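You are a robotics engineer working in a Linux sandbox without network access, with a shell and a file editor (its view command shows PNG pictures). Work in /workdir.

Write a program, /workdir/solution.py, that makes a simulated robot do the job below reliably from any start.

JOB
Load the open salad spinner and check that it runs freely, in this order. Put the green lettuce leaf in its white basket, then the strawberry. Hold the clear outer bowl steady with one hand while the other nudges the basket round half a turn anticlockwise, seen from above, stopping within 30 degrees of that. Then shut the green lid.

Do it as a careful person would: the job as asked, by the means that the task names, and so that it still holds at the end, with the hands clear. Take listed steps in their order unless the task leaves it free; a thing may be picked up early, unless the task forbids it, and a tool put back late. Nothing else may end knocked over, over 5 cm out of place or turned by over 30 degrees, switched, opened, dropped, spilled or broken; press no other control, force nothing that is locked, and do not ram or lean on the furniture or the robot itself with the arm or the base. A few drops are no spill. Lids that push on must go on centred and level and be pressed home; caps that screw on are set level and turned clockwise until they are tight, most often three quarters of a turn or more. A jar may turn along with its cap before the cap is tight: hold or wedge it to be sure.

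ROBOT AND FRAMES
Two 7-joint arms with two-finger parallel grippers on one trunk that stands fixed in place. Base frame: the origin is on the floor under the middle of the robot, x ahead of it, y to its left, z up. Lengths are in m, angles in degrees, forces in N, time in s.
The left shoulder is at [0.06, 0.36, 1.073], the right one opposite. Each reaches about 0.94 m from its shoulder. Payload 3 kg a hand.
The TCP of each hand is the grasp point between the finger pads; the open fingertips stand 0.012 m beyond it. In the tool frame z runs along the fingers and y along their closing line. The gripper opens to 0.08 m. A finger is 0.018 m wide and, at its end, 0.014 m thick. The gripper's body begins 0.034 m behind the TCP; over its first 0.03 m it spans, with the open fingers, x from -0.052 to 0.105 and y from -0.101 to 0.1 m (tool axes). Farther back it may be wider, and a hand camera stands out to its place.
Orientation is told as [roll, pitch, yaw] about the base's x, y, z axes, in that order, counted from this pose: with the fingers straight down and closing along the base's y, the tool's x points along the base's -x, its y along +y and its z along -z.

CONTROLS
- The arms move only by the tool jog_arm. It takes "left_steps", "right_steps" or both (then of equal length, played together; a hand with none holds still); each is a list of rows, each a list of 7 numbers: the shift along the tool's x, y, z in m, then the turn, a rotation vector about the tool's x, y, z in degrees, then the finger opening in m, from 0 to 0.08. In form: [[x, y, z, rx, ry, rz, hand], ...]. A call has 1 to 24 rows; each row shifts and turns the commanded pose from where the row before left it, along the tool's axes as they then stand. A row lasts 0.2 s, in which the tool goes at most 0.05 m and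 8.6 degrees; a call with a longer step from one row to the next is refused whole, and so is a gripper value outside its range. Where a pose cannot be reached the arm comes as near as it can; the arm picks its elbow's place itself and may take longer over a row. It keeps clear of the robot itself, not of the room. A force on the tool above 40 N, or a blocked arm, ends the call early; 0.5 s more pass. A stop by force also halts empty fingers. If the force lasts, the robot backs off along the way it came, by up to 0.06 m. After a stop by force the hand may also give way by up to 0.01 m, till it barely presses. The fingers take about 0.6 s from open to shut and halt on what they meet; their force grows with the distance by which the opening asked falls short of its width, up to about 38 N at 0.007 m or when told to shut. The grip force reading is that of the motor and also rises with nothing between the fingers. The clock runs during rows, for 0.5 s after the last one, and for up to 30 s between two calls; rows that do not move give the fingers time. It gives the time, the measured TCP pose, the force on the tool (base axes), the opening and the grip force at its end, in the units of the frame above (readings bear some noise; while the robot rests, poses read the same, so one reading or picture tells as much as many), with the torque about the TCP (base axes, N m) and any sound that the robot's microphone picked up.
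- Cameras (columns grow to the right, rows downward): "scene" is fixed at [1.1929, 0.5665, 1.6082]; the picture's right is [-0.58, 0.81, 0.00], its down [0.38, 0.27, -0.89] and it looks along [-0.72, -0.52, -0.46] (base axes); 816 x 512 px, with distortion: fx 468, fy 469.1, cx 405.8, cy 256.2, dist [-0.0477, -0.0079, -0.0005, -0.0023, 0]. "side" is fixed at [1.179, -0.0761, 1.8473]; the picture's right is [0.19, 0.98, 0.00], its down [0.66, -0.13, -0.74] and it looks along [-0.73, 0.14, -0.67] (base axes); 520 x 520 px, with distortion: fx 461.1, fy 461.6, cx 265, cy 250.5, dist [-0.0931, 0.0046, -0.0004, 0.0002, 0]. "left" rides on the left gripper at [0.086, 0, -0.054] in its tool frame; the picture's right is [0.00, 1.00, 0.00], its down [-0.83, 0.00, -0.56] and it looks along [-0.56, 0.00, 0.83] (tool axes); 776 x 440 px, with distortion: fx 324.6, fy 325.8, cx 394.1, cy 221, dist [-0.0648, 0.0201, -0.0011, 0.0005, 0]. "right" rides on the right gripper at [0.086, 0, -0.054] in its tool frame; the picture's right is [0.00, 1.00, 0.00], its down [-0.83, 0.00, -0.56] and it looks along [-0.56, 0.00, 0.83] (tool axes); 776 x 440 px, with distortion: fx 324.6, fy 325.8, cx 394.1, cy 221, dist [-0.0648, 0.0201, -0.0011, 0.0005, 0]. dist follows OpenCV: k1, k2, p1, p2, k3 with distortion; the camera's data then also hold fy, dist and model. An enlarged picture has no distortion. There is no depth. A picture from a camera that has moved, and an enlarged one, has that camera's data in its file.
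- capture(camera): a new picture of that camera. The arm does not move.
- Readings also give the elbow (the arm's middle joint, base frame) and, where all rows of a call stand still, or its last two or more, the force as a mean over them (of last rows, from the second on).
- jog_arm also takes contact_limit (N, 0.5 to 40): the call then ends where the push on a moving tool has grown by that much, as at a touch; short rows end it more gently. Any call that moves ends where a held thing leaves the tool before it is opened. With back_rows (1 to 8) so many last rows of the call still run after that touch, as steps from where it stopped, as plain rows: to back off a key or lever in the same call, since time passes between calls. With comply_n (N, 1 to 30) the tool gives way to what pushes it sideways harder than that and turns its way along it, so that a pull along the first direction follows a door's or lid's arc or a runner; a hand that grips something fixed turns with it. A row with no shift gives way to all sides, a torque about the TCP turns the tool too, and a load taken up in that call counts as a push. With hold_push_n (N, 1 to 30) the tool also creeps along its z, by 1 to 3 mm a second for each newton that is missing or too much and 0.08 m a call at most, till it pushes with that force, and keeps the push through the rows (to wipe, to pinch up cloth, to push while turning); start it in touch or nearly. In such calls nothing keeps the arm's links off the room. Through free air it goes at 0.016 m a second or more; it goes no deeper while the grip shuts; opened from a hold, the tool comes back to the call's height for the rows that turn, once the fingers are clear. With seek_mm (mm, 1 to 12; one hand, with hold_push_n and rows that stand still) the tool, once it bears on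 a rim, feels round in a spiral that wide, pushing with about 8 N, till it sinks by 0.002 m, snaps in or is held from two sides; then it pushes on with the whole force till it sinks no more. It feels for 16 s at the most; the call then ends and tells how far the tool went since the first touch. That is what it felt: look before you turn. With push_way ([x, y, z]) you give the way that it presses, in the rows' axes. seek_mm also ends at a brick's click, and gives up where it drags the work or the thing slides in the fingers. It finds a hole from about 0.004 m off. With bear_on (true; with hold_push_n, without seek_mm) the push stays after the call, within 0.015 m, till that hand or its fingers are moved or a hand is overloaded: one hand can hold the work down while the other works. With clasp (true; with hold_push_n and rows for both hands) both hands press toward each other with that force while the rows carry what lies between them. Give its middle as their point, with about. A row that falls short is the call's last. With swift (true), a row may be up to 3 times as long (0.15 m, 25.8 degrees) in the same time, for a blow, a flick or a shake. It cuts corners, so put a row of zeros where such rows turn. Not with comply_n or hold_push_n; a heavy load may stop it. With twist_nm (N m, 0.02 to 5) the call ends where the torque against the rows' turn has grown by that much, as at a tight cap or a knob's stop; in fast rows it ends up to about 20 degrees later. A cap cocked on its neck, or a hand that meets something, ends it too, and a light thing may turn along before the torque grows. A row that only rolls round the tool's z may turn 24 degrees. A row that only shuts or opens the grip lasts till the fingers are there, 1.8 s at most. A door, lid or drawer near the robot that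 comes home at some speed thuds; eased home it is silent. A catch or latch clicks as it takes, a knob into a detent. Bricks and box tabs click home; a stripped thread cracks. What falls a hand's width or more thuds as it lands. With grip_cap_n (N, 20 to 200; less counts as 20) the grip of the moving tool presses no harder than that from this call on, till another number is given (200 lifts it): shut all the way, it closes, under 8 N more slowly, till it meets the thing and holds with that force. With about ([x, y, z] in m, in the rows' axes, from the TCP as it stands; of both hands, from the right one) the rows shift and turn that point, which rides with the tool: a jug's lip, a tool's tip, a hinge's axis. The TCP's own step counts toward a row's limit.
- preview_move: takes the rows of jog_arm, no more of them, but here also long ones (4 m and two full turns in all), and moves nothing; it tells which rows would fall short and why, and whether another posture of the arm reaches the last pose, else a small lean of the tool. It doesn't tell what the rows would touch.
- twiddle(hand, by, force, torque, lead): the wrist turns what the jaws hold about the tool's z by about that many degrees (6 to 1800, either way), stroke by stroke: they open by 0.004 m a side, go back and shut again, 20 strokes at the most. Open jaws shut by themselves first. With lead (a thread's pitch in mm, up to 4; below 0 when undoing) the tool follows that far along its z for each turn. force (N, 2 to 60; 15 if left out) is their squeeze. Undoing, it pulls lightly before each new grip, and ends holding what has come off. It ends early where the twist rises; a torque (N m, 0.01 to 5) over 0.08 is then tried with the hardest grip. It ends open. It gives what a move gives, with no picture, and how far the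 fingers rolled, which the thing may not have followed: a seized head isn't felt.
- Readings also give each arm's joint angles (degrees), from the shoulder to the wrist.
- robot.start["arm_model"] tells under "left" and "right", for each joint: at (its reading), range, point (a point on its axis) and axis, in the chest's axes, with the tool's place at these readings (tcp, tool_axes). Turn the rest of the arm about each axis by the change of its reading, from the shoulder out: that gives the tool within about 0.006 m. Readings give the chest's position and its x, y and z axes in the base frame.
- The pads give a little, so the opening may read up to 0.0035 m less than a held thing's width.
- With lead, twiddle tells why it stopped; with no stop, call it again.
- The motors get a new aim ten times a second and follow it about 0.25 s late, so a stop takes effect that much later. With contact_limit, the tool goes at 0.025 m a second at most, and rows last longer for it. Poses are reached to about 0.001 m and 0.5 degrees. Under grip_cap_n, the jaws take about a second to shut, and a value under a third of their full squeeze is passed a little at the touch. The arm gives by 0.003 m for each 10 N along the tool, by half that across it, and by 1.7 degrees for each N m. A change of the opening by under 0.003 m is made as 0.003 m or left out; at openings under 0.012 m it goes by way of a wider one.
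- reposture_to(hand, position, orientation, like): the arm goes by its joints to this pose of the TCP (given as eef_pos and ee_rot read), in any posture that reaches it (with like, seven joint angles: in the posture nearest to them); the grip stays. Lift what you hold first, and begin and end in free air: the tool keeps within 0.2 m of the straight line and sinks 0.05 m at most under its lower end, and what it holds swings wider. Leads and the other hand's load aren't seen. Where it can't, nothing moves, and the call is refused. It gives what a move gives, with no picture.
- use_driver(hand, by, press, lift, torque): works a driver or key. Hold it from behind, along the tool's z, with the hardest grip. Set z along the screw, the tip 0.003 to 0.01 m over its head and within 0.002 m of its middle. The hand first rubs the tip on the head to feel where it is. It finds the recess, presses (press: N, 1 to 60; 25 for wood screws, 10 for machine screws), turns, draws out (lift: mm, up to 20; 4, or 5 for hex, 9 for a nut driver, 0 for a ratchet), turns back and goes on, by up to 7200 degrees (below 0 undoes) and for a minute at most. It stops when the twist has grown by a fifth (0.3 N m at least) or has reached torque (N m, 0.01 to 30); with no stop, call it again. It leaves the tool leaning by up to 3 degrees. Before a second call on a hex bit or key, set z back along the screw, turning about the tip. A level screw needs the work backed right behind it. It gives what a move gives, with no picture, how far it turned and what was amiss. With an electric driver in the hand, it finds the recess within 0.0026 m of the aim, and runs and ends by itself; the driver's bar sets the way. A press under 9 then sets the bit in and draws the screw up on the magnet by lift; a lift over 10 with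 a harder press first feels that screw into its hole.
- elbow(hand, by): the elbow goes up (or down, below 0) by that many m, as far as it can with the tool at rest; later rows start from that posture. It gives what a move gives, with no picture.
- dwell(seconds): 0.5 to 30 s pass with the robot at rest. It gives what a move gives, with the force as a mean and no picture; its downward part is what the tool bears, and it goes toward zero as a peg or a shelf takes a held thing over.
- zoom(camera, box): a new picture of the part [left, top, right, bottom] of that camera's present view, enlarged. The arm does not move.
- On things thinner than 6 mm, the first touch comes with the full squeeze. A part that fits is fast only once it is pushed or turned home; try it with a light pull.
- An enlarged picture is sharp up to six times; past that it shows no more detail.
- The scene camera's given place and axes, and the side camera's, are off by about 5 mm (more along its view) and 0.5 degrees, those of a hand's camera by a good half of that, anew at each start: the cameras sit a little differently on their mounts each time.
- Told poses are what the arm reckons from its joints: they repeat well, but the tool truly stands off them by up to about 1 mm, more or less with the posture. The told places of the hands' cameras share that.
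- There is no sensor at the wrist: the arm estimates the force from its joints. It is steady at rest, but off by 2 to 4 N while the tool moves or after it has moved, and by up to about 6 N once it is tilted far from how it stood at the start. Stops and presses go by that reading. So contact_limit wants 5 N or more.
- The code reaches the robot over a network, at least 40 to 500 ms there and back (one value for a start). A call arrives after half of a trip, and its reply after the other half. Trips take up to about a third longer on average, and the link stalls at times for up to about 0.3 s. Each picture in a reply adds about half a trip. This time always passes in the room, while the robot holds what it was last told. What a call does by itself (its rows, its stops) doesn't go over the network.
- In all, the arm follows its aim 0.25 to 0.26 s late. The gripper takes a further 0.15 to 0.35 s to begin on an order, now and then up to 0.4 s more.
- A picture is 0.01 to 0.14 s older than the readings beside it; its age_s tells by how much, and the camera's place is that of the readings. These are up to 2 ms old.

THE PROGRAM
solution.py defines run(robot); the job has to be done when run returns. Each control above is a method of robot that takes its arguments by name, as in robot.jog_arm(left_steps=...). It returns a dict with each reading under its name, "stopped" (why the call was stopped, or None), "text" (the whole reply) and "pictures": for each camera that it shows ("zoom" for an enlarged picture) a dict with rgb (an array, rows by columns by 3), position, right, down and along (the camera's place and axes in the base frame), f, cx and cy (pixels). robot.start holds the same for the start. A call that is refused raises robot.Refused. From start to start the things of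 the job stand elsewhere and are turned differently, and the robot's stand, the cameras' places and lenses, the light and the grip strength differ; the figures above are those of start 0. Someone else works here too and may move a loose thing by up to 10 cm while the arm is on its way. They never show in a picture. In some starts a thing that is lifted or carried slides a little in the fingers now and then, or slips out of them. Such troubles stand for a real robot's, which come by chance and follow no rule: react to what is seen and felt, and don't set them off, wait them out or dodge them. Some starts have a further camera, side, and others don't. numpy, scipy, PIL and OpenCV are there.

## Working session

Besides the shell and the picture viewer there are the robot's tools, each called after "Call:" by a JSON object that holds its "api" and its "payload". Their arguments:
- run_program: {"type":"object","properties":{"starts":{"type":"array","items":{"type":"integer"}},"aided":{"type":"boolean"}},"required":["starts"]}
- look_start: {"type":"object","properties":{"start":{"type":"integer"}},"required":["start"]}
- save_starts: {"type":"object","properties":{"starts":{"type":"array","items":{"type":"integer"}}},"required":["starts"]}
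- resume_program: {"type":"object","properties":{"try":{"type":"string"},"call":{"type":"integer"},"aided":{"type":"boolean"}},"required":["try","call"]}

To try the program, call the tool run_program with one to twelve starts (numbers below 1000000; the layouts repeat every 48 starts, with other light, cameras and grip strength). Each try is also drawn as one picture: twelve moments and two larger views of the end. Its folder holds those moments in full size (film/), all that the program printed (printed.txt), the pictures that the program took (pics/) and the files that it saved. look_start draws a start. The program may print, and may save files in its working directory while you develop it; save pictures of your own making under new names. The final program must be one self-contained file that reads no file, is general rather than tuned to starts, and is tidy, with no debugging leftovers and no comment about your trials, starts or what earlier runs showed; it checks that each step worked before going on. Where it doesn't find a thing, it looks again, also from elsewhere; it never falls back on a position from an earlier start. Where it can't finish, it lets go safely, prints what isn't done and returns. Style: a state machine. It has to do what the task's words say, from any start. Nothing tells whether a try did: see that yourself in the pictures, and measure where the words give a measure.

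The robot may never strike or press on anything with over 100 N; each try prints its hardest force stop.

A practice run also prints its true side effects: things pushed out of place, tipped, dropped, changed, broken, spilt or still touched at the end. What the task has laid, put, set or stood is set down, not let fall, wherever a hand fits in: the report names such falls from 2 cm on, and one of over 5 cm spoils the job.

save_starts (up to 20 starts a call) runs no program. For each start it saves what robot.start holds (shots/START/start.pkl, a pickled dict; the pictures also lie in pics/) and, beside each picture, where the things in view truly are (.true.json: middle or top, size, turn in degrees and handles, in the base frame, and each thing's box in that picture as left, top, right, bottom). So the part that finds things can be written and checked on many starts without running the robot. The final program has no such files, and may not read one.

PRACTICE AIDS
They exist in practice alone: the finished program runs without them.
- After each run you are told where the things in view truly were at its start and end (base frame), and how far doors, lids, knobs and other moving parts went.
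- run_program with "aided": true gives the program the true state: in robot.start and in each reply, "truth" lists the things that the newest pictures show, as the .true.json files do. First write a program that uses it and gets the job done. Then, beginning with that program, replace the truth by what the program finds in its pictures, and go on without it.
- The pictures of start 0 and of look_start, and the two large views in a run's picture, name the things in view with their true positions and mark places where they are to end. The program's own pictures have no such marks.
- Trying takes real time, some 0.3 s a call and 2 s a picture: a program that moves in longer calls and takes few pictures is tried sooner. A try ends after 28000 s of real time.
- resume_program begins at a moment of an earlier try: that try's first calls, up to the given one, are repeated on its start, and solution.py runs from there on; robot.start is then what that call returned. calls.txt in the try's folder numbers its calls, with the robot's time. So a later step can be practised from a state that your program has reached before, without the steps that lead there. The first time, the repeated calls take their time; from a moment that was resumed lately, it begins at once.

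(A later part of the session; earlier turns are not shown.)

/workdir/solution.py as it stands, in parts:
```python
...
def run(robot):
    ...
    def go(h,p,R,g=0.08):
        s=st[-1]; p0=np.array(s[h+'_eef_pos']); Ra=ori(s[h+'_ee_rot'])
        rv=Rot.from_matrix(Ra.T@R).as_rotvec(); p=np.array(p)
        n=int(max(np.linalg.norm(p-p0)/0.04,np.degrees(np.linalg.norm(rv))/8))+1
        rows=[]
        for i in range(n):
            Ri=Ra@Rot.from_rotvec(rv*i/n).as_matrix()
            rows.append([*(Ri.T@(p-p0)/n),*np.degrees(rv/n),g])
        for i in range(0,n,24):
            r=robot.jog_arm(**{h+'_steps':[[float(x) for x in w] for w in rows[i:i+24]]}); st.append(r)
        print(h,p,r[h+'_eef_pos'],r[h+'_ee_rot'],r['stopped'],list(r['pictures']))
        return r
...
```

View /workdir/tmp/a.png

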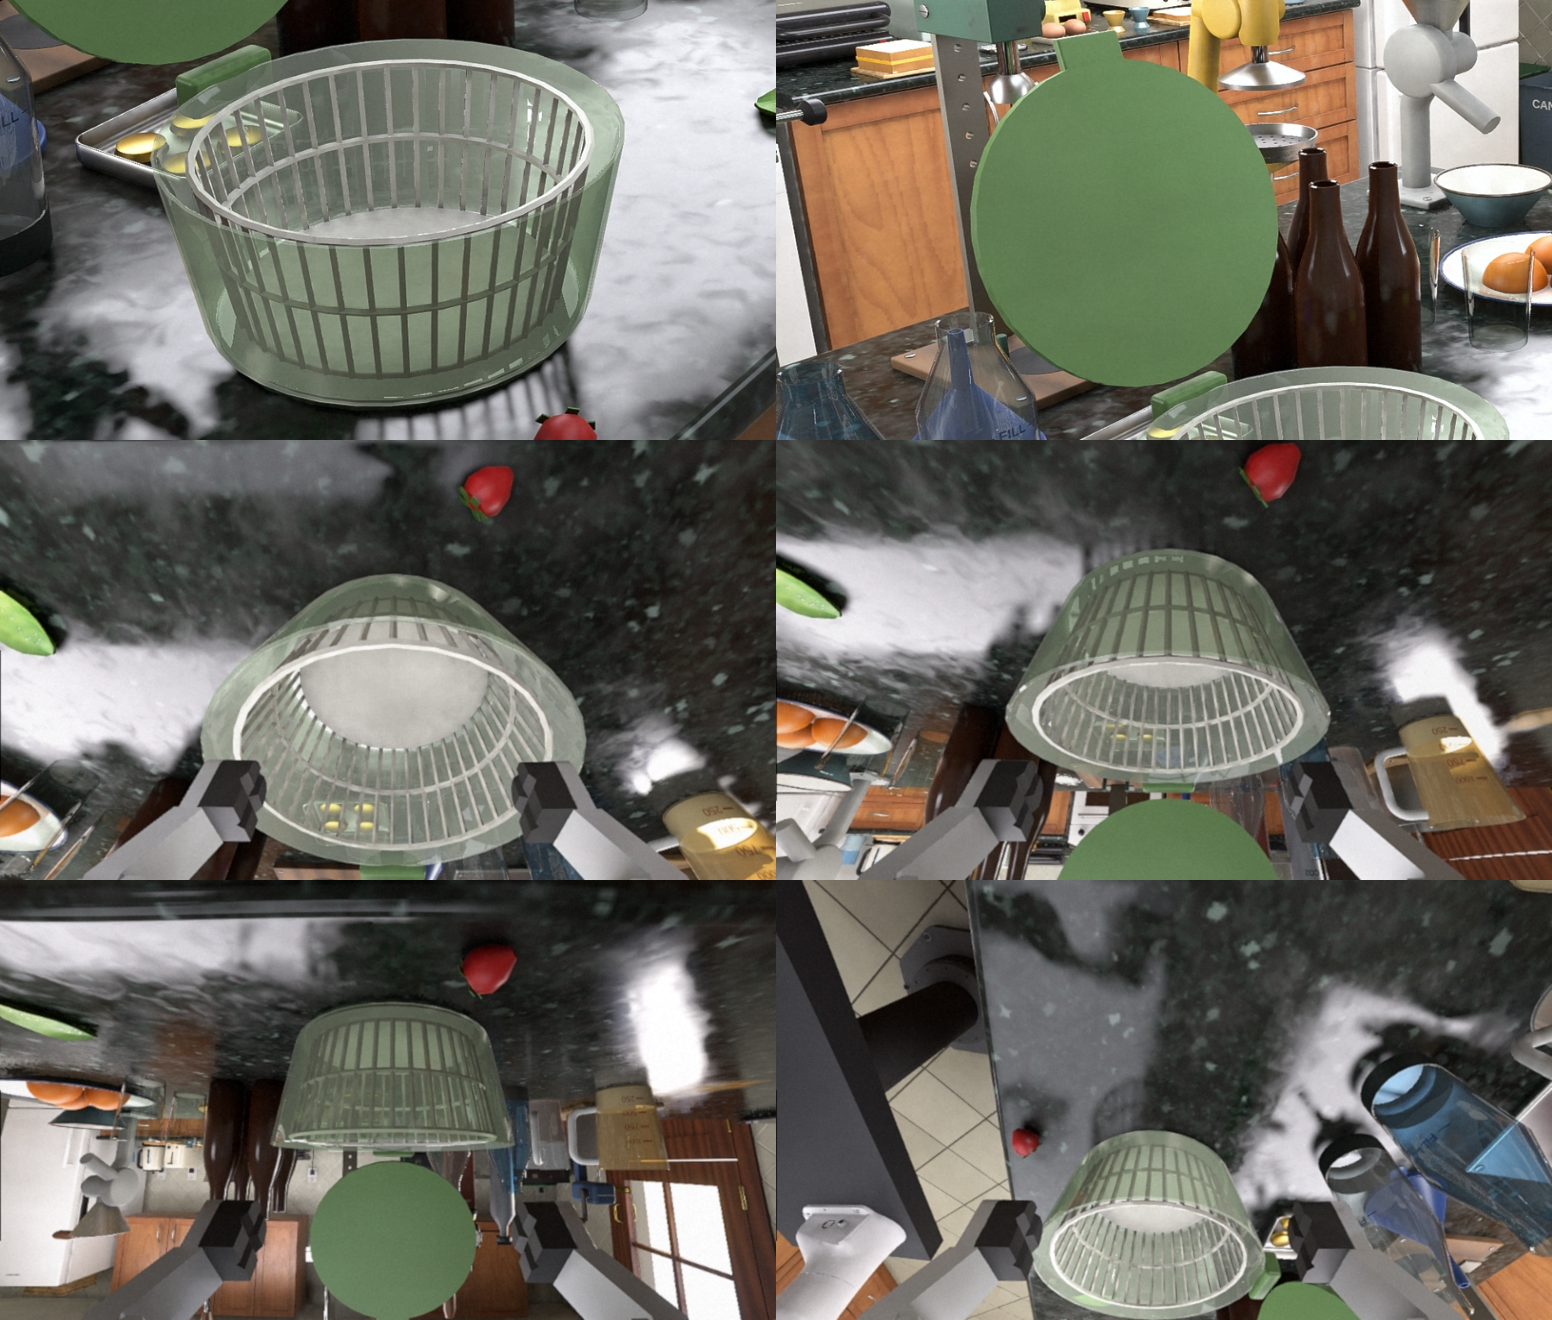

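```bash
cd /workdir; cat > geo.py <<'E'
import numpy as np, cv2
def proj(p,P):
    P=np.asarray(P,float); d=P-p['position']
    z=d@p['along']; x=d@p['right']/z; y=d@p['down']/z
    k=p.get('dist')
    if k is not None:
        k1,k2,p1,p2,k3=k; r2=x*x+y*y; s=1+k1*r2+k2*r2**2+k3*r2**3
        x,y=x*s+2*p1*x*y+p2*(r2+2*x*x), y*s+p1*(r2+2*y*y)+2*p2*x*y
    return np.stack([p['cx']+p['f']*x,p['cy']+p.get('fy',p['f'])*y],-1)
def ray(p,uv):
    uv=np.asarray(uv,float).reshape(-1,1,2)
    K=np.array([[p['f'],0,p['cx']],[0,p.get('fy',p['f']),p['cy']],[0,0,1.]])
    k=p.get('dist'); k=np.zeros(5) if k is None else np.array(k,float)
    n=cv2.undistortPointsIter(uv,K,k,None,None,(3,30,1e-9)).reshape(-1,2)
    d=n[:,:1]*p['right']+n[:,1:]*p['down']+p['along']
    return d/np.linalg.norm(d,axis=1,keepdims=True)
def onz(p,uv,z):
    d=ray(p,uv); return p['position']+d*((z-p['position'][2])/d[:,2])[:,None]
def circ(c,r,z,n=120):
    a=np.linspace(0,2*np.pi,n); return np.c_[c[0]+r*np.cos(a),c[1]+r*np.sin(a),np.full(n,z)]
def draw(im,p,P,col,s=1,dots=True):
    uv=(proj(p,P)+0.5)*s-0.5
    for u in uv:
        if np.all(np.abs(u)<5000): cv2.circle(im,(int(round(u[0]*8)),int(round(u[1]*8))),6,col,-1,cv2.LINE_AA,3)
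E
cat > t1.py <<'E'
import pickle,cv2,numpy as np
from geo import *
from scipy.optimize import minimize
from scipy.ndimage import map_coordinates,gaussian_filter
S=pickle.load(open('runs/003_start1/explore1.pkl','rb'))
P=[r['pictures'][c] for c,r in S]
c=[0.706,0.12]
W={i:gaussian_filter(P[i]['rgb'].min(2).astype(float),1.0) for i in (0,3,5,6,9)}
def sc(x,ids):
    t=0
    for i in ids:
        uv=proj(P[i],circ(x[:2],x[2],x[3],360)); t+=map_coordinates(W[i],uv[:,::-1].T,order=1).mean()
    return -t/len(ids)
best=min(((sc([*c,r,z],[3,5,6,9]),r,z) for r in np.arange(.09,.115,.001) for z in np.arange(0.99,1.03,.001)))
print(best)
r=minimize(sc,[*c,best[1],best[2]],args=([3,5,6,9],),method='Nelder-Mead',options=dict(initial_simplex=np.array([*c,best[1],best[2]])+np.vstack([np.zeros(4),np.eye(4)*.001]),xatol=1e-5)); print(r.x,r.fun)
x=r.x; out=[]
for i in (5,6,7,0):
    im=cv2.resize(P[i]['rgb'][:,:,::-1],None,fx=2,fy=2,interpolation=cv2.INTER_CUBIC)
    draw(im,P[i],circ(x,x[2],x[3]),(0,0,255),2)
    draw(im,P[i],circ(x,.125,1.02),(255,0,0),2)
    draw(im,P[i],circ(x,.10,0.9),(255,0,255),2)
    draw(im,P[i],circ(x,.08,0.916),(0,255,255),2)
    out.append(im[200:880,380:1180] if i else cv2.resize(im[50:1000,280:1400],(800,680)))
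cv2.imwrite('tmp/a.png',np.vstack([np.hstack(out[:2]),np.hstack(out[2:])]))
E
python3 t1.py
```

```text
(np.float64(-180.18541226065616), np.float64(0.10600000000000001), np.float64(1.014))
[0.7038387  0.11857059 0.10462896 1.01502985] -192.3366400650031
```

View /workdir/tmp/a.png

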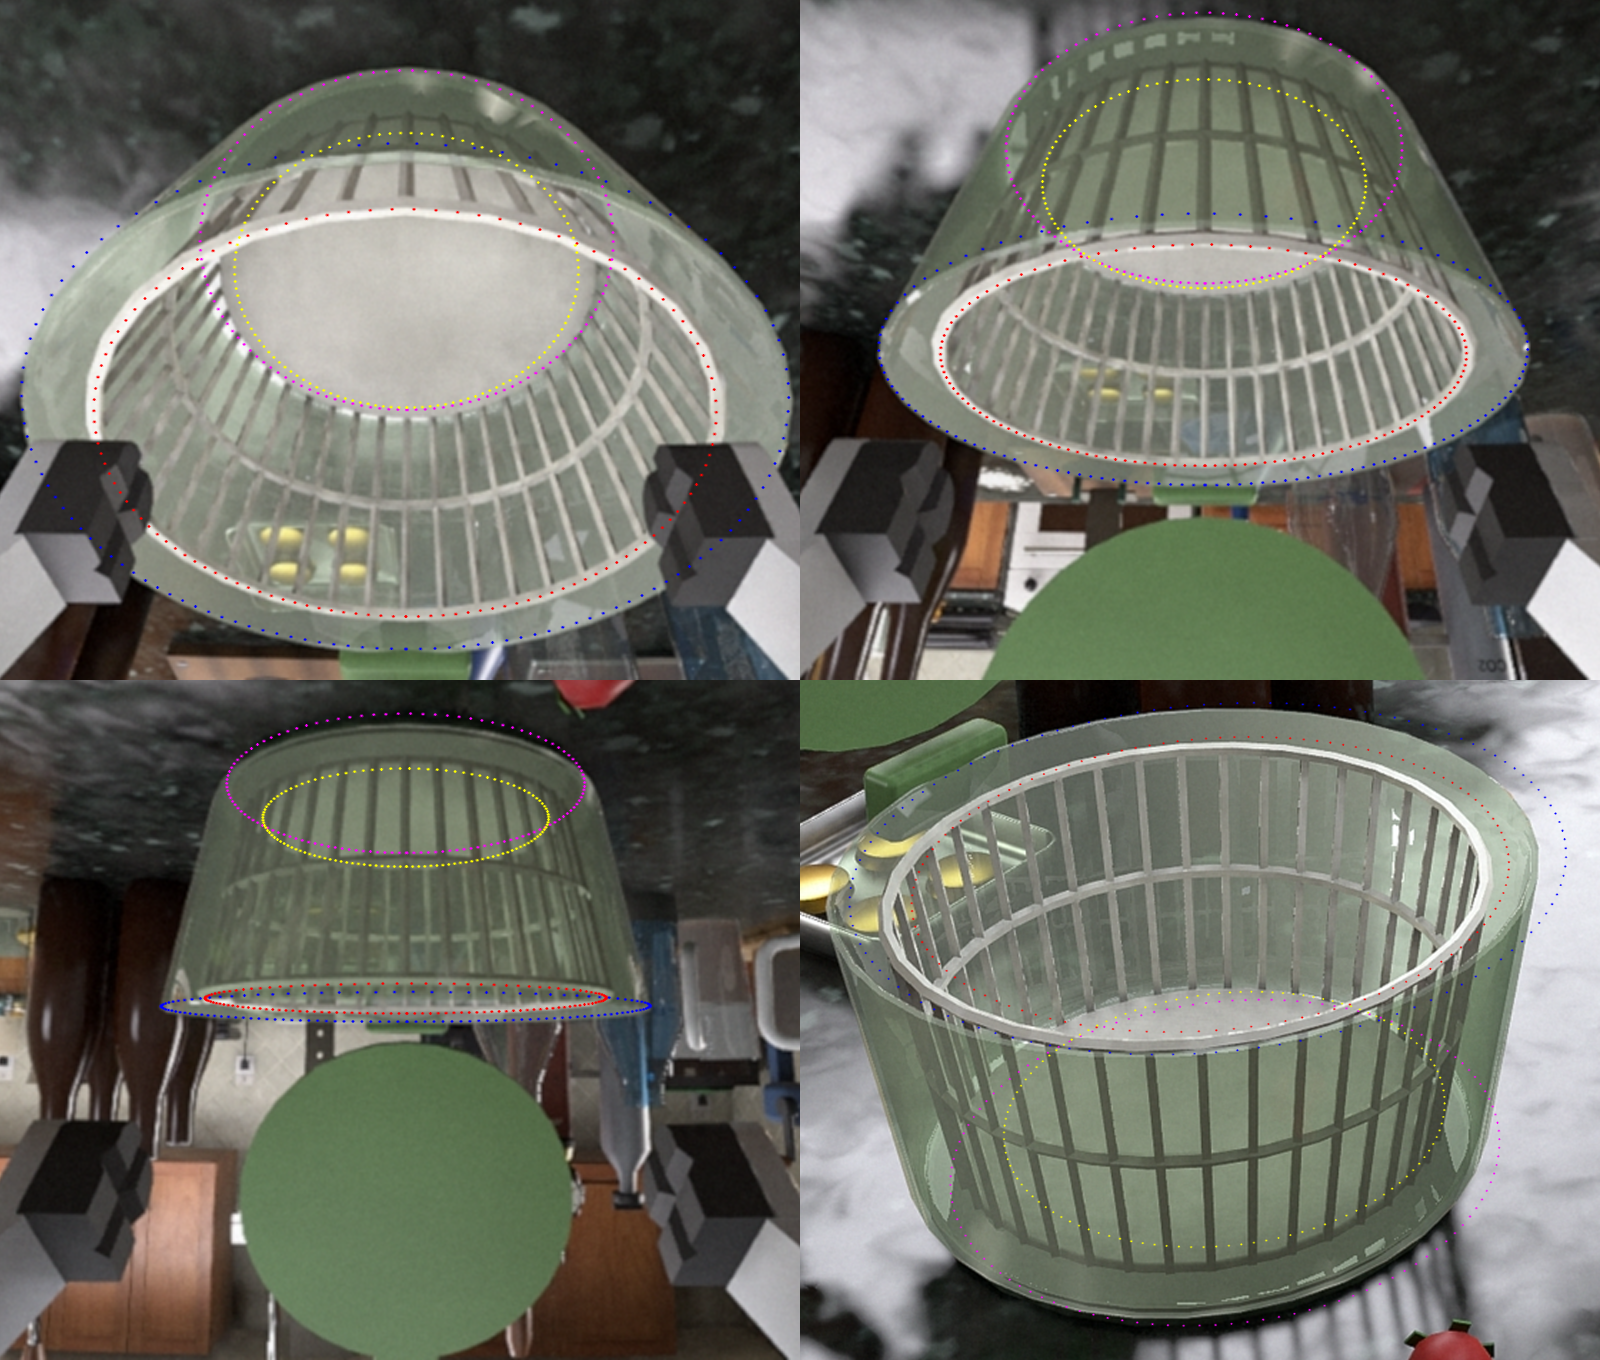

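```bash
cd /workdir; cat > data.py <<'E'
import pickle,json,glob,numpy as np
def load(s):
    d=pickle.load(open(f'/workdir/shots/{s}/start.pkl','rb')); th={}
    for f in glob.glob(f'/workdir/shots/{s}/pics/*.true.json'):
        for t in json.load(open(f))['things']:
            th[t['name']+('T' if 'top' in t else '')]=t
    pv=np.array(th['salad spinner lid']['pivot']); c=np.array(th['salad spinner basket']['pivot'])
    T=dict(c=c[:2],hinge=np.arctan2(*(pv-c)[1::-1]),leaf=np.array(th['lettuce leaf']['centre']),leaf_yaw=th['lettuce leaf']['yaw'],
           berry=np.array(th['strawberry']['centre']),berry_yaw=th['strawberry']['yaw'])
    return d,T
E
cat > t2.py <<'E'
from data import *; from geo import *
res=0.004
xs=np.arange(1.25,0.25,-res); ys=np.arange(0.8,-0.8,-res)
X,Y=np.meshgrid(xs,ys,indexing='ij'); G=np.stack([X,Y,np.full_like(X,.9)],-1)
tiles=[]
for s in range(24):
    d,T=load(s); ims=[]
    for c in ('right','left'):
        p=d['pictures'][c]; uv=proj(p,G).astype(np.float32)
        ims.append(cv2.remap(p['rgb'][:,:,::-1].copy(),uv[...,0],uv[...,1],cv2.INTER_LINEAR))
    im=np.where((Y<0.05)[...,None],ims[0],ims[1]).copy()
    px=lambda q:(int((0.8-q[1])/res),int((1.25-q[0])/res))
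    cv2.circle(im,px(T['c']),int(.125/res),(0,255,255),1)
    for k in('leaf','berry'): cv2.circle(im,px(T[k]),int(.1/res),(0,0,255),1)
    cv2.putText(im,str(s),(5,240),0,.7,(255,255,255),2)
    tiles.append(im)
cv2.imwrite('tmp/a.png',np.vstack([np.hstack(tiles[i:i+4]) for i in range(0,24,4)]))
E
python3 t2.py
```

```text
(no output)
```

View /workdir/tmp/a.png

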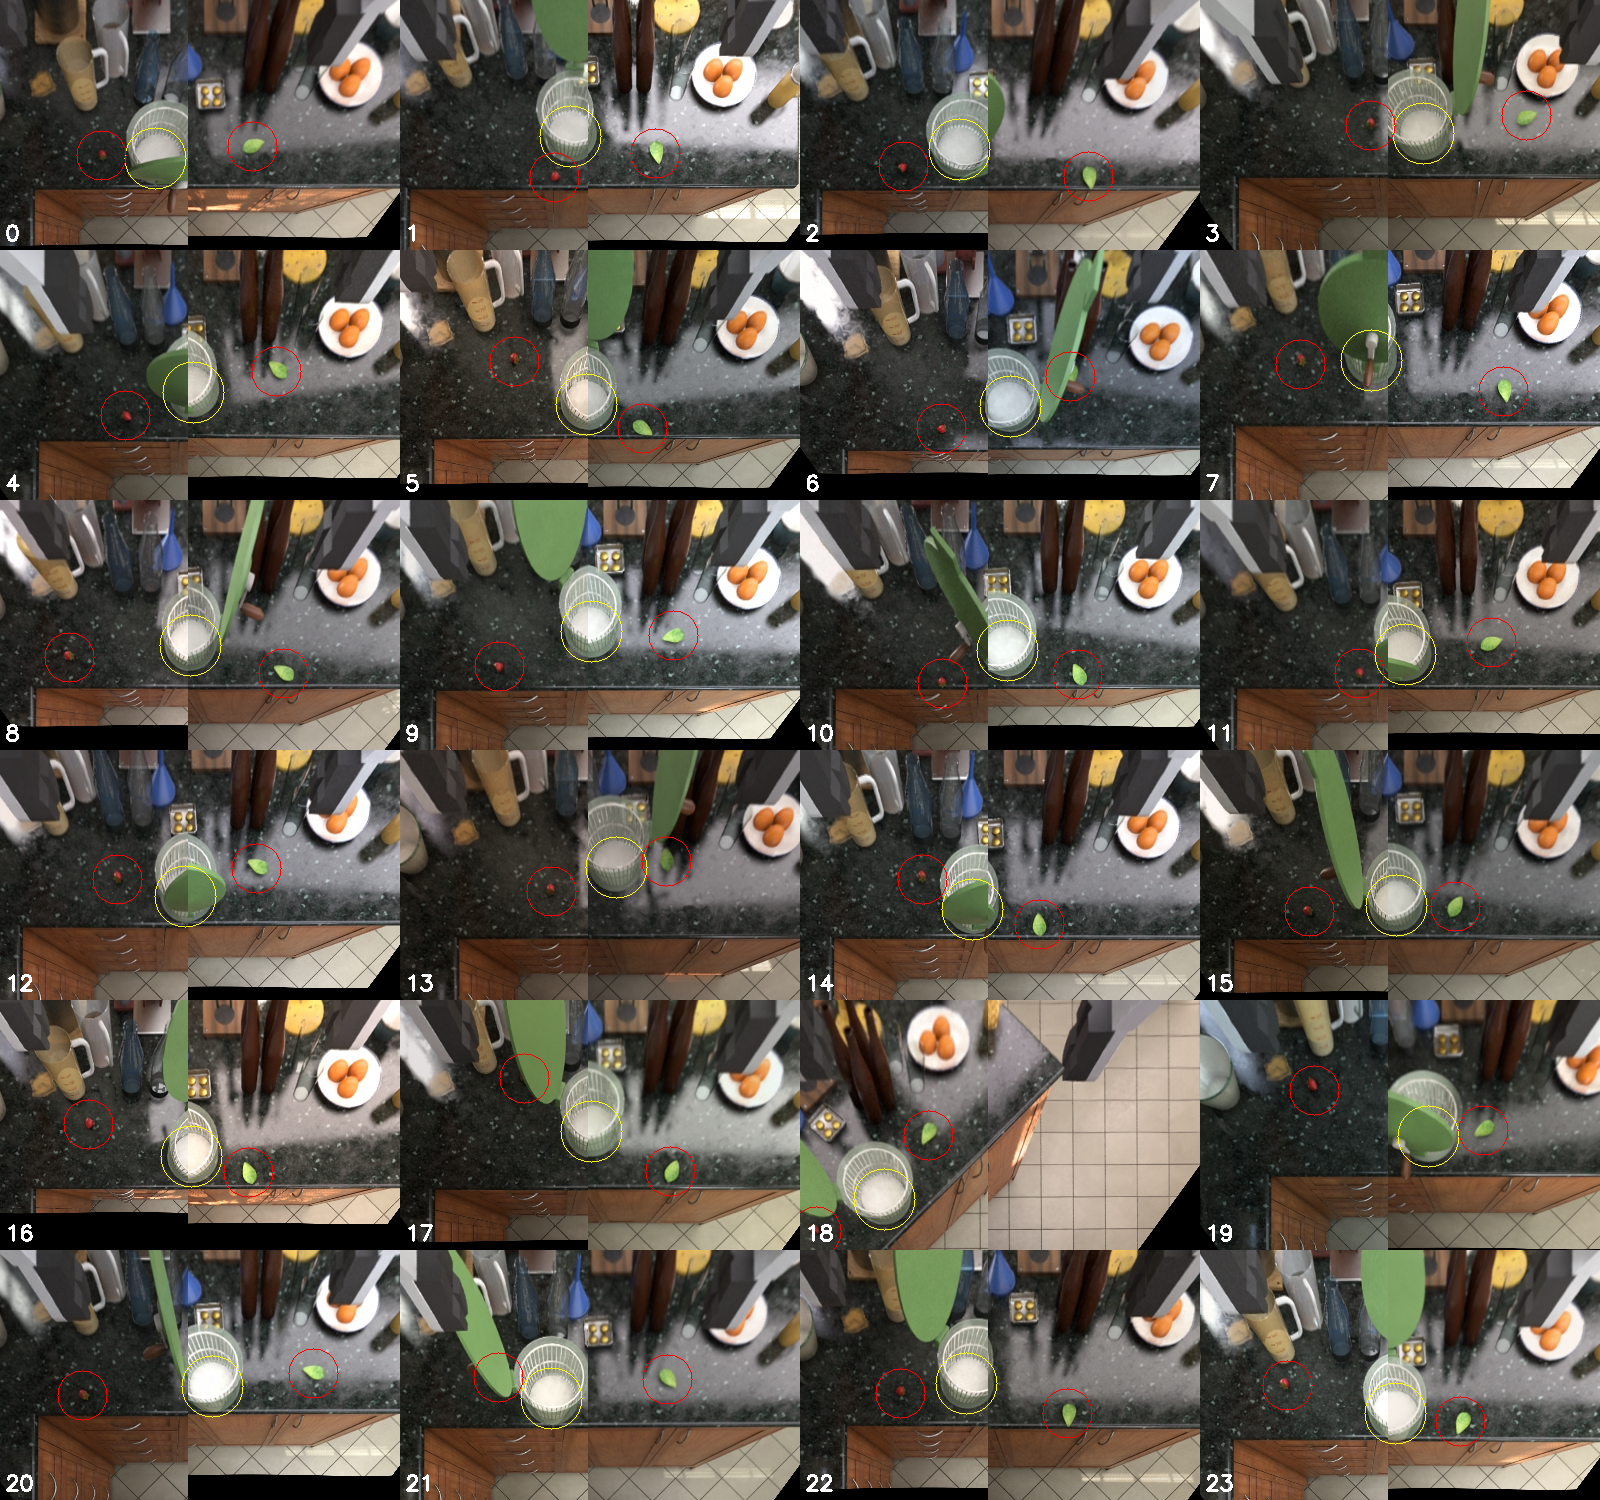

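```bash
cd /workdir; cat > devlib.py <<'E'
import numpy as np, pickle
from scipy.spatial.transform import Rotation as Rot
R0=np.diag([-1.,1,-1])
def ori(rpy): return Rot.from_euler('xyz',rpy,degrees=True).as_matrix()@R0
def rot(axis,deg): a=np.array(axis,float); return Rot.from_rotvec(a/np.linalg.norm(a)*np.radians(deg)).as_matrix()
class Dev:
    def __init__(s,robot):
        s.r=robot; s.last=robot.start; s.shots=[]; s.log=[]; s.g={h:robot.start[h+'_finger_gap'] for h in('left','right')}
    def pose(s,h): return np.array(s.last[h+'_eef_pos']),ori(s.last[h+'_ee_rot'])
    def show(s,h,tag=''):
        r=s.last; print(tag,h,'t',r['time_s'],r[h+'_eef_pos'],r[h+'_ee_rot'],'F',r[h+'_wrist_force'],'gap',r[h+'_finger_gap'],r[h+'_grasp_force'],r['stopped'] or '', *[l for l in r['text'].split('\n') if 'sound' in l or 'hear' in l])
    def path(s,h,poses,g=None,step=0.04,astep=8,tag='',quiet=False,**kw):
        if g is not None: s.g[h]=g
        p0,Ra=s.pose(h); rows=[]
        for p,R in poses:
            p=np.array(p,float); rv=Rot.from_matrix(Ra.T@R).as_rotvec()
            n=int(max(np.linalg.norm(p-p0)/step,np.degrees(np.linalg.norm(rv))/astep))+1
            for i in range(n):
                Ri=Ra@Rot.from_rotvec(rv*i/n).as_matrix()
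                rows.append([float(x) for x in [*(Ri.T@(p-p0)/n),*np.degrees(rv/n),s.g[h]]])
            p0,Ra=p,R
        for i in range(0,len(rows),24):
            b=s.last; s.last=s.r.jog_arm(**{h+'_steps':rows[i:i+24]},**kw); s.log.append((h,b,rows[i:i+24],s.last))
            if s.last['stopped']: break
        if not quiet: s.show(h,tag)
        return s.last
    def go(s,h,p,R=None,g=None,**kw):
        return s.path(h,[(p,s.pose(h)[1] if R is None else R)],g,**kw)
    def grip(s,h,g,**kw):
        s.g[h]=g; s.last=s.r.jog_arm(**{h+'_steps':[[0,0,0,0,0,0,g]]*4},**kw); s.show(h,'grip %.4f'%g)
    def dwell(s,h,t=0.5): s.last=s.r.dwell(seconds=t); s.show(h,'dwell')
    def cap(s,c):
        r=s.r.capture(camera=c); s.shots.append((c,r,s.last)); return r
    def zoom(s,c,b):
        r=s.r.zoom(camera=c,box=b); s.shots.append(('zoom',r,s.last)); return r
    def truth(s,c='scene',names=None):
        r=s.cap(c); th={t['name']+('T' if 'top' in t else ''):t for t in r['truth']}
        print('   truth',{k.replace('salad spinner','sp'):(t.get('now') if 'now' in t else (t.get('centre'),t.get('yaw'),t.get('tilt'))) for k,t in th.items() if 'top' not in t and('salad' in k or 'leaf' in k or 'straw' in k)})
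        return th
    def save(s,f='explore.pkl'):
        strip=lambda r:{k:v for k,v in r.items() if k!='pictures'}
        pickle.dump(dict(shots=[(c,r,strip(l)) for c,r,l in s.shots],log=[(h,strip(b),r,strip(a)) for h,b,r,a in s.log],start=strip(s.r.start)),open(f,'wb'))
E
cat > exp.py <<'E'
def run(robot):
    d=Dev(robot)
    try: body(d,robot)
    finally: d.save()
def body(d,robot):
    print(robot.start['truth'])
    r=robot.preview_move(left_steps=[[-0.6,0,0,0,0,0,0.08]]); print({k:v for k,v in r.items() if k!='pictures'})
    r=robot.preview_move(left_steps=[[-0.05,0,0,0,0,0,0.08]]); print({k:v for k,v in r.items() if k!='pictures'})
    # hand silhouettes
    d.go('left',[0.45,0.36,1.42],ori([0,0,0]))
    d.go('right',[0.5,-0.1,1.42],ori([0,0,0]))
    d.zoom('side',[290,0,470,130])
    d.go('right',[0.45,0.0,1.42],ori([60,0,0]))
    d.go('right',[0.45,0.0,1.42],ori([0,-56,0])); 
    d.go('right',[0.40,0.02,1.45],rot([0,0,1],80)@ori([0,-56,0])); d.cap('right')
    d.go('left',[0.45,0.36,1.42],ori([0,0,90])); d.cap('right')
    d.go('left',[0.45,0.36,1.42],ori([0,0,-90])); d.cap('right')
    d.go('left',[0.45,0.36,1.42],ori([0,0,0]),g=0.0); d.cap('left')
    d.go('right',[0.4,-0.2,1.40],ori([0,0,0]),g=0.0)
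    # touch heights with the right hand
    c=np.array([0.617,0.178])
    d.go('right',[0.55,-0.10,1.15],ori([0,0,0]))
    d.go('right',[0.55,-0.10,0.925],ori([0,0,0])); d.dwell('right')
    d.go('right',[0.55,-0.10,0.905],step=0.002,contact_limit=6,tag='table'); d.dwell('right')
    d.go('right',[0.55,-0.10,1.06])
    d.go('right',[c[0],c[1]-0.097,1.06],ori([0,0,0]))
    d.go('right',[c[0],c[1]-0.097,1.036],ori([0,0,0])); d.dwell('right'); d.cap('right')
    for z in np.arange(1.032,1.0235,-0.001):
        d.go('right',[c[0],c[1]-0.097,z],ori([0,0,0]),tag='ring')
        if d.last['right_wrist_force'][2]>9: break
    d.go('right',[c[0],c[1]-0.097,1.045],ori([0,0,0]))
    d.go('right',[c[0],c[1]-0.128,1.04],ori([0,0,0]))
    for z in np.arange(1.036,1.0265,-0.001):
        d.go('right',[c[0],c[1]-0.128,z],ori([0,0,0]),tag='rim')
        if d.last['right_wrist_force'][2]>9: break
    d.go('right',[c[0],c[1]-0.128,1.06],ori([0,0,0]))
    d.go('right',[0.45,-0.25,1.2],ori([0,0,0]))
    d.truth()
    # lid
    d.go('left',[0.35,0.176,1.40],ori([0,0,0]))
    d.go('left',[0.36,0.176,1.283],ori([0,0,0])); d.dwell('left'); d.cap('left')
    pv=np.array([0.482,0.176,1.026])
    for a in [106,104,100,95,90,85,80,70,60]:
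        ar=np.radians(a); tip=pv+0.262*np.array([np.cos(ar),0,np.sin(ar)])+0.015*np.array([-np.sin(ar),0,np.cos(ar)])
        d.go('left',tip+[0,0,0.012],ori([0,0,0]),step=0.008,tag=f'lid {a}')
        d.truth()
E
cat devlib.py exp.py > solution.py
```

```text
(no output)
```

Call:
{"api": "run_program", "payload": {"starts": [0], "aided": true}}

```text
start 0: the program ran to its end; ended at 89 s after 79 calls; force stops 0; side effects: none; picture: runs/004_start0/film.png
truly, at the start (base frame, m): lettuce leaf middle [0.663, -0.211, 0.904], turned 22.0 degrees; salad spinner basket top [0.617, 0.178, 0.916], turned 91.0 degrees; strawberry middle [0.628, 0.395, 0.914], turned 106.0 degrees; salad spinner middle [0.609, 0.178, 0.964], turned 91.0 degrees; salad spinner basket middle [0.617, 0.178, 0.947], turned to -0.0 degrees (shut 0.0, open 360.0); salad spinner lid middle [0.444, 0.176, 1.158], turned to 105.0 degrees (shut 0.0, open 105.0); salad spinner crank middle [0.408, 0.176, 1.103], turned to -0.0 degrees (shut 0.0, open 360.0)
truly, at the end (base frame, m): lettuce leaf middle [0.663, -0.211, 0.904], turned 22.0 degrees; salad spinner basket top [0.606, 0.17, 0.916], turned 54.0 degrees; strawberry middle [0.628, 0.395, 0.914], turned 106.0 degrees; salad spinner middle [0.599, 0.171, 0.964], turned 81.0 degrees; salad spinner basket middle [0.606, 0.17, 0.947], turned to -26.7 degrees (shut 0.0, open 360.0); salad spinner lid middle [0.481, 0.19, 1.163], turned to 85.5 degrees (shut 0.0, open 105.0); salad spinner crank middle [0.43, 0.198, 1.123], turned to -1.4 degrees (shut 0.0, open 360.0)
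truly, parts that move: salad spinner basket turns from 0 (shut) to 360 (open) degrees: -0 at the start, -0 to 0.2 on the way, 0.2 at the end; salad spinner lid turns from 0 (shut) to 105 (open) degrees: 105 at the start, 85.5 to 105 on the way, 85.5 at the end; salad spinner crank turns from 0 (shut) to 360 (open) degrees: -0 at the start, -1.4 to 0.1 on the way, -1.4 at the end; basin cupboard left door turns from 0 (shut) to 102 (open) degrees: 0 at the start, 0 to 0 on the way, 0 at the end; salad spinner basket turns from 0 (shut) to 360 (open) degrees: 3.6 at the start, 3.6 to 3.6 on the way, 3.6 at the end; salad spinner basket turns from 0 (shut) to 360 (open) degrees: -10.8 at the start, -26.5 to -10.8 on the way, -26.5 at the end; cutlery top drawer slides from 0 (shut) to 380 (open) mm: 0 at the start, 0 to 0 on the way, 0 at the end; salad spinner basket turns from 0 (shut) to 360 (open) degrees: -26.4 at the start, -26.7 to -26.4 on the way, -26.7 at the end
611, 1.4066] [-0.6, -1.5, -164.7] F [1.2, -0.2, 0.6] gap 0.0 29.5 
   truth {'lettuce leaf': ([0.663, -0.211, 0.904], 22.0, 0), 'strawberry': ([0.628, 0.395, 0.914], 106.0, 0), 'sp': ([0.598, 0.172, 0.964], 81.0, 0), 'sp basket': -26.7, 'sp lid': 93.6, 'sp crank': 0.0}
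lid 100 left t 71.4 [0.4392, 0.3638, 1.4034] [-1.0, -1.7, -161.5] F [1.0, -0.6, 1.0] gap 0.0 29.4 
   truth {'lettuce leaf': ([0.663, -0.211, 0.904], 22.0, 0), 'strawberry': ([0.628, 0.395, 0.914], 106.0, 0), 'sp': ([0.598, 0.172, 0.964], 81.0, 0), 'sp basket': -26.7, 'sp lid': 92.8, 'sp crank': 0.0}
lid 95 left t 73.5 [0.4363, 0.3663, 1.4001] [-1.0, -1.7, -158.0] F [0.8, -0.5, 0.0] gap 0.0 29.6 
   truth {'lettuce leaf': ([0.663, -0.211, 0.904], 22.0, 0), 'strawberry': ([0.628, 0.395, 0.914], 106.0, 0), 'sp': ([0.598, 0.172, 0.964], 81.0, 0), 'sp basket': -26.7, 'sp lid': 92.2, 'sp crank': 0.0}
lid 90 left t 75.7 [0.4289, 0.3703, 1.396] [-1.0, -1.7, -152.7] F [0.4, -1.2, 0.1] gap 0.0 29.6 
   truth {'lettuce leaf': ([0.663, -0.211, 0.904], 22.0, 0), 'strawberry': ([0.628, 0.395, 0.914], 106.0, 0), 'sp': ([0.598, 0.172, 0.964], 81.0, 0), 'sp basket': -26.7, 'sp lid': 91.6, 'sp crank': 0.0}
lid 85 left t 78.4 [0.4079, 0.3745, 1.3859] [-1.8, -1.8, -138.7] F [1.3, -0.2, 1.0] gap 0.0 29.4 
   truth {'lettuce leaf': ([0.663, -0.211, 0.904], 22.0, 0), 'strawberry': ([0.628, 0.395, 0.914], 106.0, 0), 'sp': ([0.598, 0.172, 0.964], 81.0, 0), 'sp basket': -26.7, 'sp lid': 89.9, 'sp crank': 0.0}
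lid 80 left t 81.8 [0.3591, 0.363, 1.3691] [-2.3, -2.1, -111.5] F [3.7, 0.6, 0.3] gap 0.0 29.0 
   truth {'lettuce leaf': ([0.663, -0.211, 0.904], 22.0, 0), 'strawberry': ([0.628, 0.395, 0.914], 106.0, 0), 'sp': ([0.598, 0.172, 0.964], 81.0, 0), 'sp basket': -26.7, 'sp lid': 88.2, 'sp crank': 0.0}
lid 70 left t 86.0 [0.3139, 0.2817, 1.3462] [-1.5, -0.9, -74.4] F [1.4, 0.6, -0.3] gap 0.0 29.2 
   truth {'lettuce leaf': ([0.663, -0.211, 0.904], 22.0, 0), 'strawberry': ([0.628, 0.395, 0.914], 106.0, 0), 'sp': ([0.598, 0.172, 0.964], 81.0, 0), 'sp basket': -26.7, 'sp lid': 86.3, 'sp crank': -0.8}
lid 60 left t 88.4 [0.3189, 0.2799, 1.3537] [-1.7, -0.8, -72.4] F [0.0, -0.7, -2.4] gap 0.0 29.1 stopped in row 4 (left hand): the arm was blocked (forearm on something outside); the commanded pose is now the measured one
   truth {'lettuce leaf': ([0.663, -0.211, 0.904], 22.0, 0), 'strawberry': ([0.628, 0.395, 0.914], 106.0, 0), 'sp': ([0.599, 0.171, 0.964], 81.0, 0), 'sp basket': -26.7, 'sp lid': 85.5, 'sp crank': -1.4}
```

```bash
cd /workdir; tail -n +2 runs/004_start0/printed.txt | cut -c1-520 | head -48; python3 -c "
import pickle
D=pickle.load(open('runs/004_start0/explore.pkl','rb'))
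for h,b,r,a in D['log'][:14]: print(h,len(r),a[h+'_joint angles'],a[h+'_elbow']); 
print(D['log'][7][3]['text'])"
```

```text
{'stopped': None, 'text': 'left hand would fall short: row 1 (row 1: the arm is stretched; short by 0.43 m and 0.0 degrees; no clear posture reaches the last pose from here)', 'left hand would fall short': 'row 1 (row 1: the arm is stretched; short by 0.43 m and 0.0 degrees; no clear posture reaches the last pose from here)', 'truth': [{'name': 'lettuce leaf', 'centre': [0.663, -0.211, 0.904], 'size': [0.044, 0.09, 0.009], 'yaw': 22.0, 'tilt': 0, 'foot_top_z': [0.9, 0.909]}, {'name': 'salad spinner basket', 'top': 
{'stopped': None, 'text': 'every row is in reach', 'every row is in reach': '', 'truth': [{'name': 'lettuce leaf', 'centre': [0.663, -0.211, 0.904], 'size': [0.044, 0.09, 0.009], 'yaw': 22.0, 'tilt': 0, 'foot_top_z': [0.9, 0.909]}, {'name': 'salad spinner basket', 'top': [0.617, 0.178, 0.916], 'size': [0.12, 0.12], 'yaw': 91.0}, {'name': 'strawberry', 'centre': [0.628, 0.395, 0.914], 'size': [0.03, 0.034, 0.029], 'yaw': 106.0, 'tilt': 0, 'foot_top_z': [0.9, 0.929]}, {'name': 'salad spinner', 'centre': [0.609, 0.178
 left t 1.6 [0.4501, 0.3603, 1.4195] [-0.1, 0.1, 0.1] F [0.5, -0.1, 0.2] gap 0.08 0.0 
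 right t 3.0 [0.5004, -0.0998, 1.4196] [0.0, 0.2, 0.2] F [0.7, -0.5, -0.8] gap 0.08 0.1 
 right t 5.5 [0.4499, -0.0002, 1.4198] [60.1, -0.1, 0.0] F [0.4, -1.6, -0.5] gap 0.08 0.0 
 right t 8.4 [0.4501, 0.0, 1.4198] [-0.1, -56.2, -0.1] F [-1.4, -1.2, 0.5] gap 0.08 0.1 
 right t 11.3 [0.3996, 0.0201, 1.4506] [0.2, -56.2, 79.9] F [-1.1, -0.2, -0.8] gap 0.08 0.0 
 left t 14.7 [0.4503, 0.3596, 1.4197] [0.1, -0.3, 90.0] F [0.7, 0.2, -0.2] gap 0.08 0.1 
 left t 18.3 [0.4505, 0.3606, 1.4194] [0.2, -0.4, -174.7] F [1.0, -0.8, -0.5] gap 0.08 0.1 
 left t 20.0 [0.4502, 0.3592, 1.4199] [0.3, -0.4, -174.7] F [1.0, -1.0, -0.5] gap 0.0 28.9 
 right t 23.4 [0.3998, -0.2007, 1.4018] [-0.3, -0.4, -0.2] F [-1.9, 0.3, 0.8] gap 0.0 29.2 
 right t 25.8 [0.549, -0.0987, 1.148] [0.1, 0.2, 0.3] F [-1.4, -0.5, -1.0] gap 0.0 29.5 
 right t 27.6 [0.5495, -0.1005, 0.9256] [0.1, 0.3, 0.3] F [-0.7, 0.0, -0.8] gap 0.0 29.4 
dwell right t 28.8 [0.5495, -0.1006, 0.9254] [0.1, 0.3, 0.3] F [0.1, -1.0, -1.1] gap 0.0 29.6 
table right t 31.3 [0.5502, -0.0998, 0.9115] [0.0, 0.3, 0.3] F [-1.5, 0.0, 0.2] gap 0.0 30.1 stopped in row 9 (right hand): the force on the tool changed by as much as was asked; the commanded pose now lies on the row's line, as far along as the tool got
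dwell right t 32.5 [0.5503, -0.0997, 0.9115] [0.1, 0.3, 0.3] F [-1.6, 0.1, -0.2] gap 0.0 29.5 
 right t 34.0 [0.5495, -0.0993, 1.0596] [0.1, 0.3, 0.3] F [-0.6, 0.2, -0.7] gap 0.0 29.5 
 right t 35.9 [0.6148, 0.0763, 1.0601] [-0.2, -0.1, -0.2] F [-0.8, -1.4, 0.8] gap 0.0 29.8 stopped in row 5 (right hand): the arm was blocked (forearm on something outside); the commanded pose is now the measured one
 right t 36.8 [0.617, 0.0809, 1.0368] [-0.2, 0.1, -0.3] F [-1.3, -1.6, -0.4] gap 0.0 29.5 
dwell right t 38.0 [0.617, 0.081, 1.0363] [-0.2, 0.2, -0.3] F [-0.1, -0.4, -0.3] gap 0.0 30.0 
ring right t 39.2 [0.6168, 0.081, 1.0315] [0.1, -0.2, 0.2] F [-0.3, -1.4, -0.4] gap 0.0 29.0 
ring right t 40.0 [0.6167, 0.0812, 1.0315] [-0.2, 0.2, 0.2] F [-0.3, -1.5, -0.7] gap 0.0 29.8 
ring right t 40.9 [0.6179, 0.0812, 1.0295] [0.1, -0.3, -0.3] F [-1.0, -2.3, 0.0] gap 0.0 29.9 
ring right t 41.8 [0.617, 0.0807, 1.0295] [0.2, 0.5, 0.2] F [-0.2, -2.0, -0.2] gap 0.0 29.5 
ring right t 42.8 [0.6169, 0.0808, 1.0273] [0.1, -0.3, -0.3] F [-1.8, -1.3, -0.6] gap 0.0 29.9 
ring right t 43.7 [0.6169, 0.0809, 1.0272] [-0.2, 0.2, 0.2] F [-1.0, -1.0, -0.1] gap 0.0 29.4 
ring right t 44.6 [0.617, 0.0809, 1.0262] [-0.2, 0.2, 0.2] F [-0.3, -0.9, 0.7] gap 0.0 29.7 
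ring right t 45.5 [0.6178, 0.0812, 1.0252] [0.1, -0.2, -0.3] F [0.3, -2.1, 0.7] gap 0.0 29.5 
ring right t 46.4 [0.6163, 0.0812, 1.0249] [0.1, -0.3, 0.2] F [-0.7, -1.1, 1.5] gap 0.0 29.6 
 right t 47.2 [0.6171, 0.081, 1.0432] [-0.3, 0.3, -0.3] F [0.1, -1.3, 0.5] gap 0.0 29.4 
 right t 48.9 [0.6171, 0.0506, 1.0407] [0.4, 0.1, 0.2] F [-1.6, -0.8, 0.6] gap 0.0 29.3 
rim right t 50.5 [0.617, 0.0494, 1.0359] [0.0, -0.2, 0.2] F [-1.1, -0.9, 0.8] gap 0.0 29.8 
rim right t 51.4 [0.6166, 0.0496, 1.0347] [0.0, -0.2, -0.3] F [-1.4, -0.3, 0.4] gap 0.0 29.5 
rim right t 52.3 [0.6178, 0.0502, 1.0351] [-0.3, 0.2, 0.2] F [-0.5, -0.3, 1.1] gap 0.0 30.0 
rim right t 53.1 [0.6166, 0.0504, 1.0317] [0.3, 0.2, -0.2] F [-1.9, -3.4, 1.9] gap 0.0 29.4 
rim right t 54.0 [0.6167, 0.05, 1.032] [-0.2, -0.1, -0.2] F [-1.3, -0.6, 1.0] gap 0.0 29.5 
rim right t 54.9 [0.6175, 0.0501, 1.0319] [-0.2, -0.2, 0.3] F [-0.3, -1.6, 1.2] gap 0.0 29.2 
rim right t 55.8 [0.6172, 0.0497, 1.0318] [0.5, 0.0, -0.2] F [1.2, -0.3, 2.5] gap 0.0 29.1 
rim right t 56.7 [0.6173, 0.0499, 1.0317] [0.0, 0.1, 0.3] F [-1.9, -1.7, 8.2] gap 0.0 29.9 
rim right t 57.5 [0.6172, 0.0497, 1.0317] [0.3, -0.2, -0.3] F [0.2, -3.8, 13.5] gap 0.0 29.0 
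 right t 58.4 [0.6161, 0.0508, 1.0508] [-0.5, 0.2, 0.2] F [-1.9, -2.1, -0.5] gap 0.0 29.2 
 right t 61.9 [0.4504, -0.2497, 1.2005] [0.2, 0.2, -0.2] F [-3.0, -1.1, -0.5] gap 0.0 28.9 
   truth {'lettuce leaf': ([0.663, -0.211, 0.904], 22.0, 0), 'strawberry': ([0.628, 0.395, 0.914], 106.0, 0), 'sp': ([0.598, 0.172, 0.964], 81.0, 0), 'sp basket': -26.7, 'sp lid': 95.8, 'sp crank': 0.0}
 left t 63.0 [0.4492, 0.3588, 1.4187] [-0.2, -0.6, -173.7] F [0.8, 0.5, 0.5] gap 0.0 29.2 
 left t 63.9 [0.4491, 0.3564, 1.417] [0.0, -0.9, -172.9] F [1.0, 0.9, 0.6] gap 0.0 28.6 
dwell left t 65.1 [0.4491, 0.3567, 1.4171] [0.0, -0.9, -172.9] F [1.0, 1.1, 0.4] gap 0.0 29.4 
lid 106 left t 67.2 [0.4468, 0.3598, 1.4113] [-0.5, -1.6, -169.3] F [1.4, 0.0, 1.2] gap 0.0 29.6 
   truth {'lettuce leaf': ([0.663, -0.211, 0.904], 22.0, 0), 'strawberry': ([0.628, 0.395, 0.914], 106.0, 0), 'sp': ([0.598, 0.172, 0.964], 81.0, 0), 'sp basket': -26.7, 'sp lid': 94.1, 'sp crank': 0.0}
left 3 [1.1, -17.7, -0.9, 84.4, -0.2, 113.4, 0.3] [0.042, 0.3619, 1.3991]
right 3 [26.2, 7.3, 5.2, 55.1, -0.7, 117.8, 30.9] [0.1658, -0.3001, 1.3759]
right 8 [27.3, -20.0, 1.0, 107.1, 56.1, 67.4, 17.5] [0.0321, -0.373, 1.3979]
right 11 [-1.7, -30.9, 39.6, 109.7, -19.3, 51.1, 48.1] [-0.0461, -0.304, 1.3769]
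right 11 [58.9, -27.6, -13.7, 110.5, 30.2, 51.5, -45.3] [0.038, -0.4348, 1.39]
left 12 [-12.1, -17.9, 8.7, 84.3, 2.6, 113.5, 87.3] [0.0428, 0.3439, 1.3989]
left 23 [-155.2, -72.0, 10.5, 72.3, 85.2, 170.3, 118.5] [0.3158, 0.258, 1.248]
left 22 [-155.0, -71.9, 10.6, 72.3, 85.2, 170.3, 118.8] [0.3161, 0.2569, 1.248]
right 12 [28.3, -22.4, -2.0, 91.8, -1.3, 110.3, 26.3] [0.0229, -0.3832, 1.3969]
right 8 [27.8, -1.2, 0.2, 108.6, 0.2, 72.8, 27.7] [0.1269, -0.324, 1.391]
right 6 [26.9, 12.5, 1.0, 125.6, 0.0, 42.1, 27.6] [0.192, -0.291, 1.364]
right 11 [27.0, 14.1, 1.0, 125.7, -0.1, 40.4, 27.7] [0.199, -0.288, 1.359]
right 4 [26.4, 1.9, 1.6, 117.9, 0.1, 60.4, 27.6] [0.142, -0.3169, 1.3862]
right 5 [33.9, 29.6, 5.7, 78.5, -3.3, 72.1, 40.2] [0.2441, -0.226, 1.307]
time_s: 20.0
left_eef_pos: [0.4502, 0.3592, 1.4199]
left_ee_rot: [0.3, -0.4, -174.7]
left_wrist_force: [1.0, -1.0, -0.5]
left_torque: [0.08, 0.07, 0.15]
left_finger_gap: 0.0
left_grasp_force: 28.9
left_joint angles: [-155.0, -71.9, 10.6, 72.3, 85.2, 170.3, 118.8]
left_elbow: [0.3161, 0.2569, 1.248]
left hand out of reach, approached as far as the arm can: row 1 (row 1: joint 7 at its end (1 is at the shoulder); short by 0.0 m and 8.0 degrees)
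right_eef_pos: [0.3999, 0.0201, 1.4501]
right_ee_rot: [0.4, -56.2, 79.6]
right_wrist_force: [0.3, 0.0, -0.1]
right_torque: [-0.07, -0.2, 0.11]
right_finger_gap: 0.08
right_grasp_force: 0.0
right_joint angles: [58.8, -27.6, -13.6, 110.7, 30.2, 51.4, -45.1]
right_elbow: [0.037, -0.4349, 1.3898]
left joints allow a turn about the tool's z of: [360.0, 0.0]
chest position: [-0.0, 0.0001, 1.073]
chest axes: [[1.0, 0.0, 0.0], [0.0, 1.0, 0.0], [0.0, 0.0, 1.0]]
```

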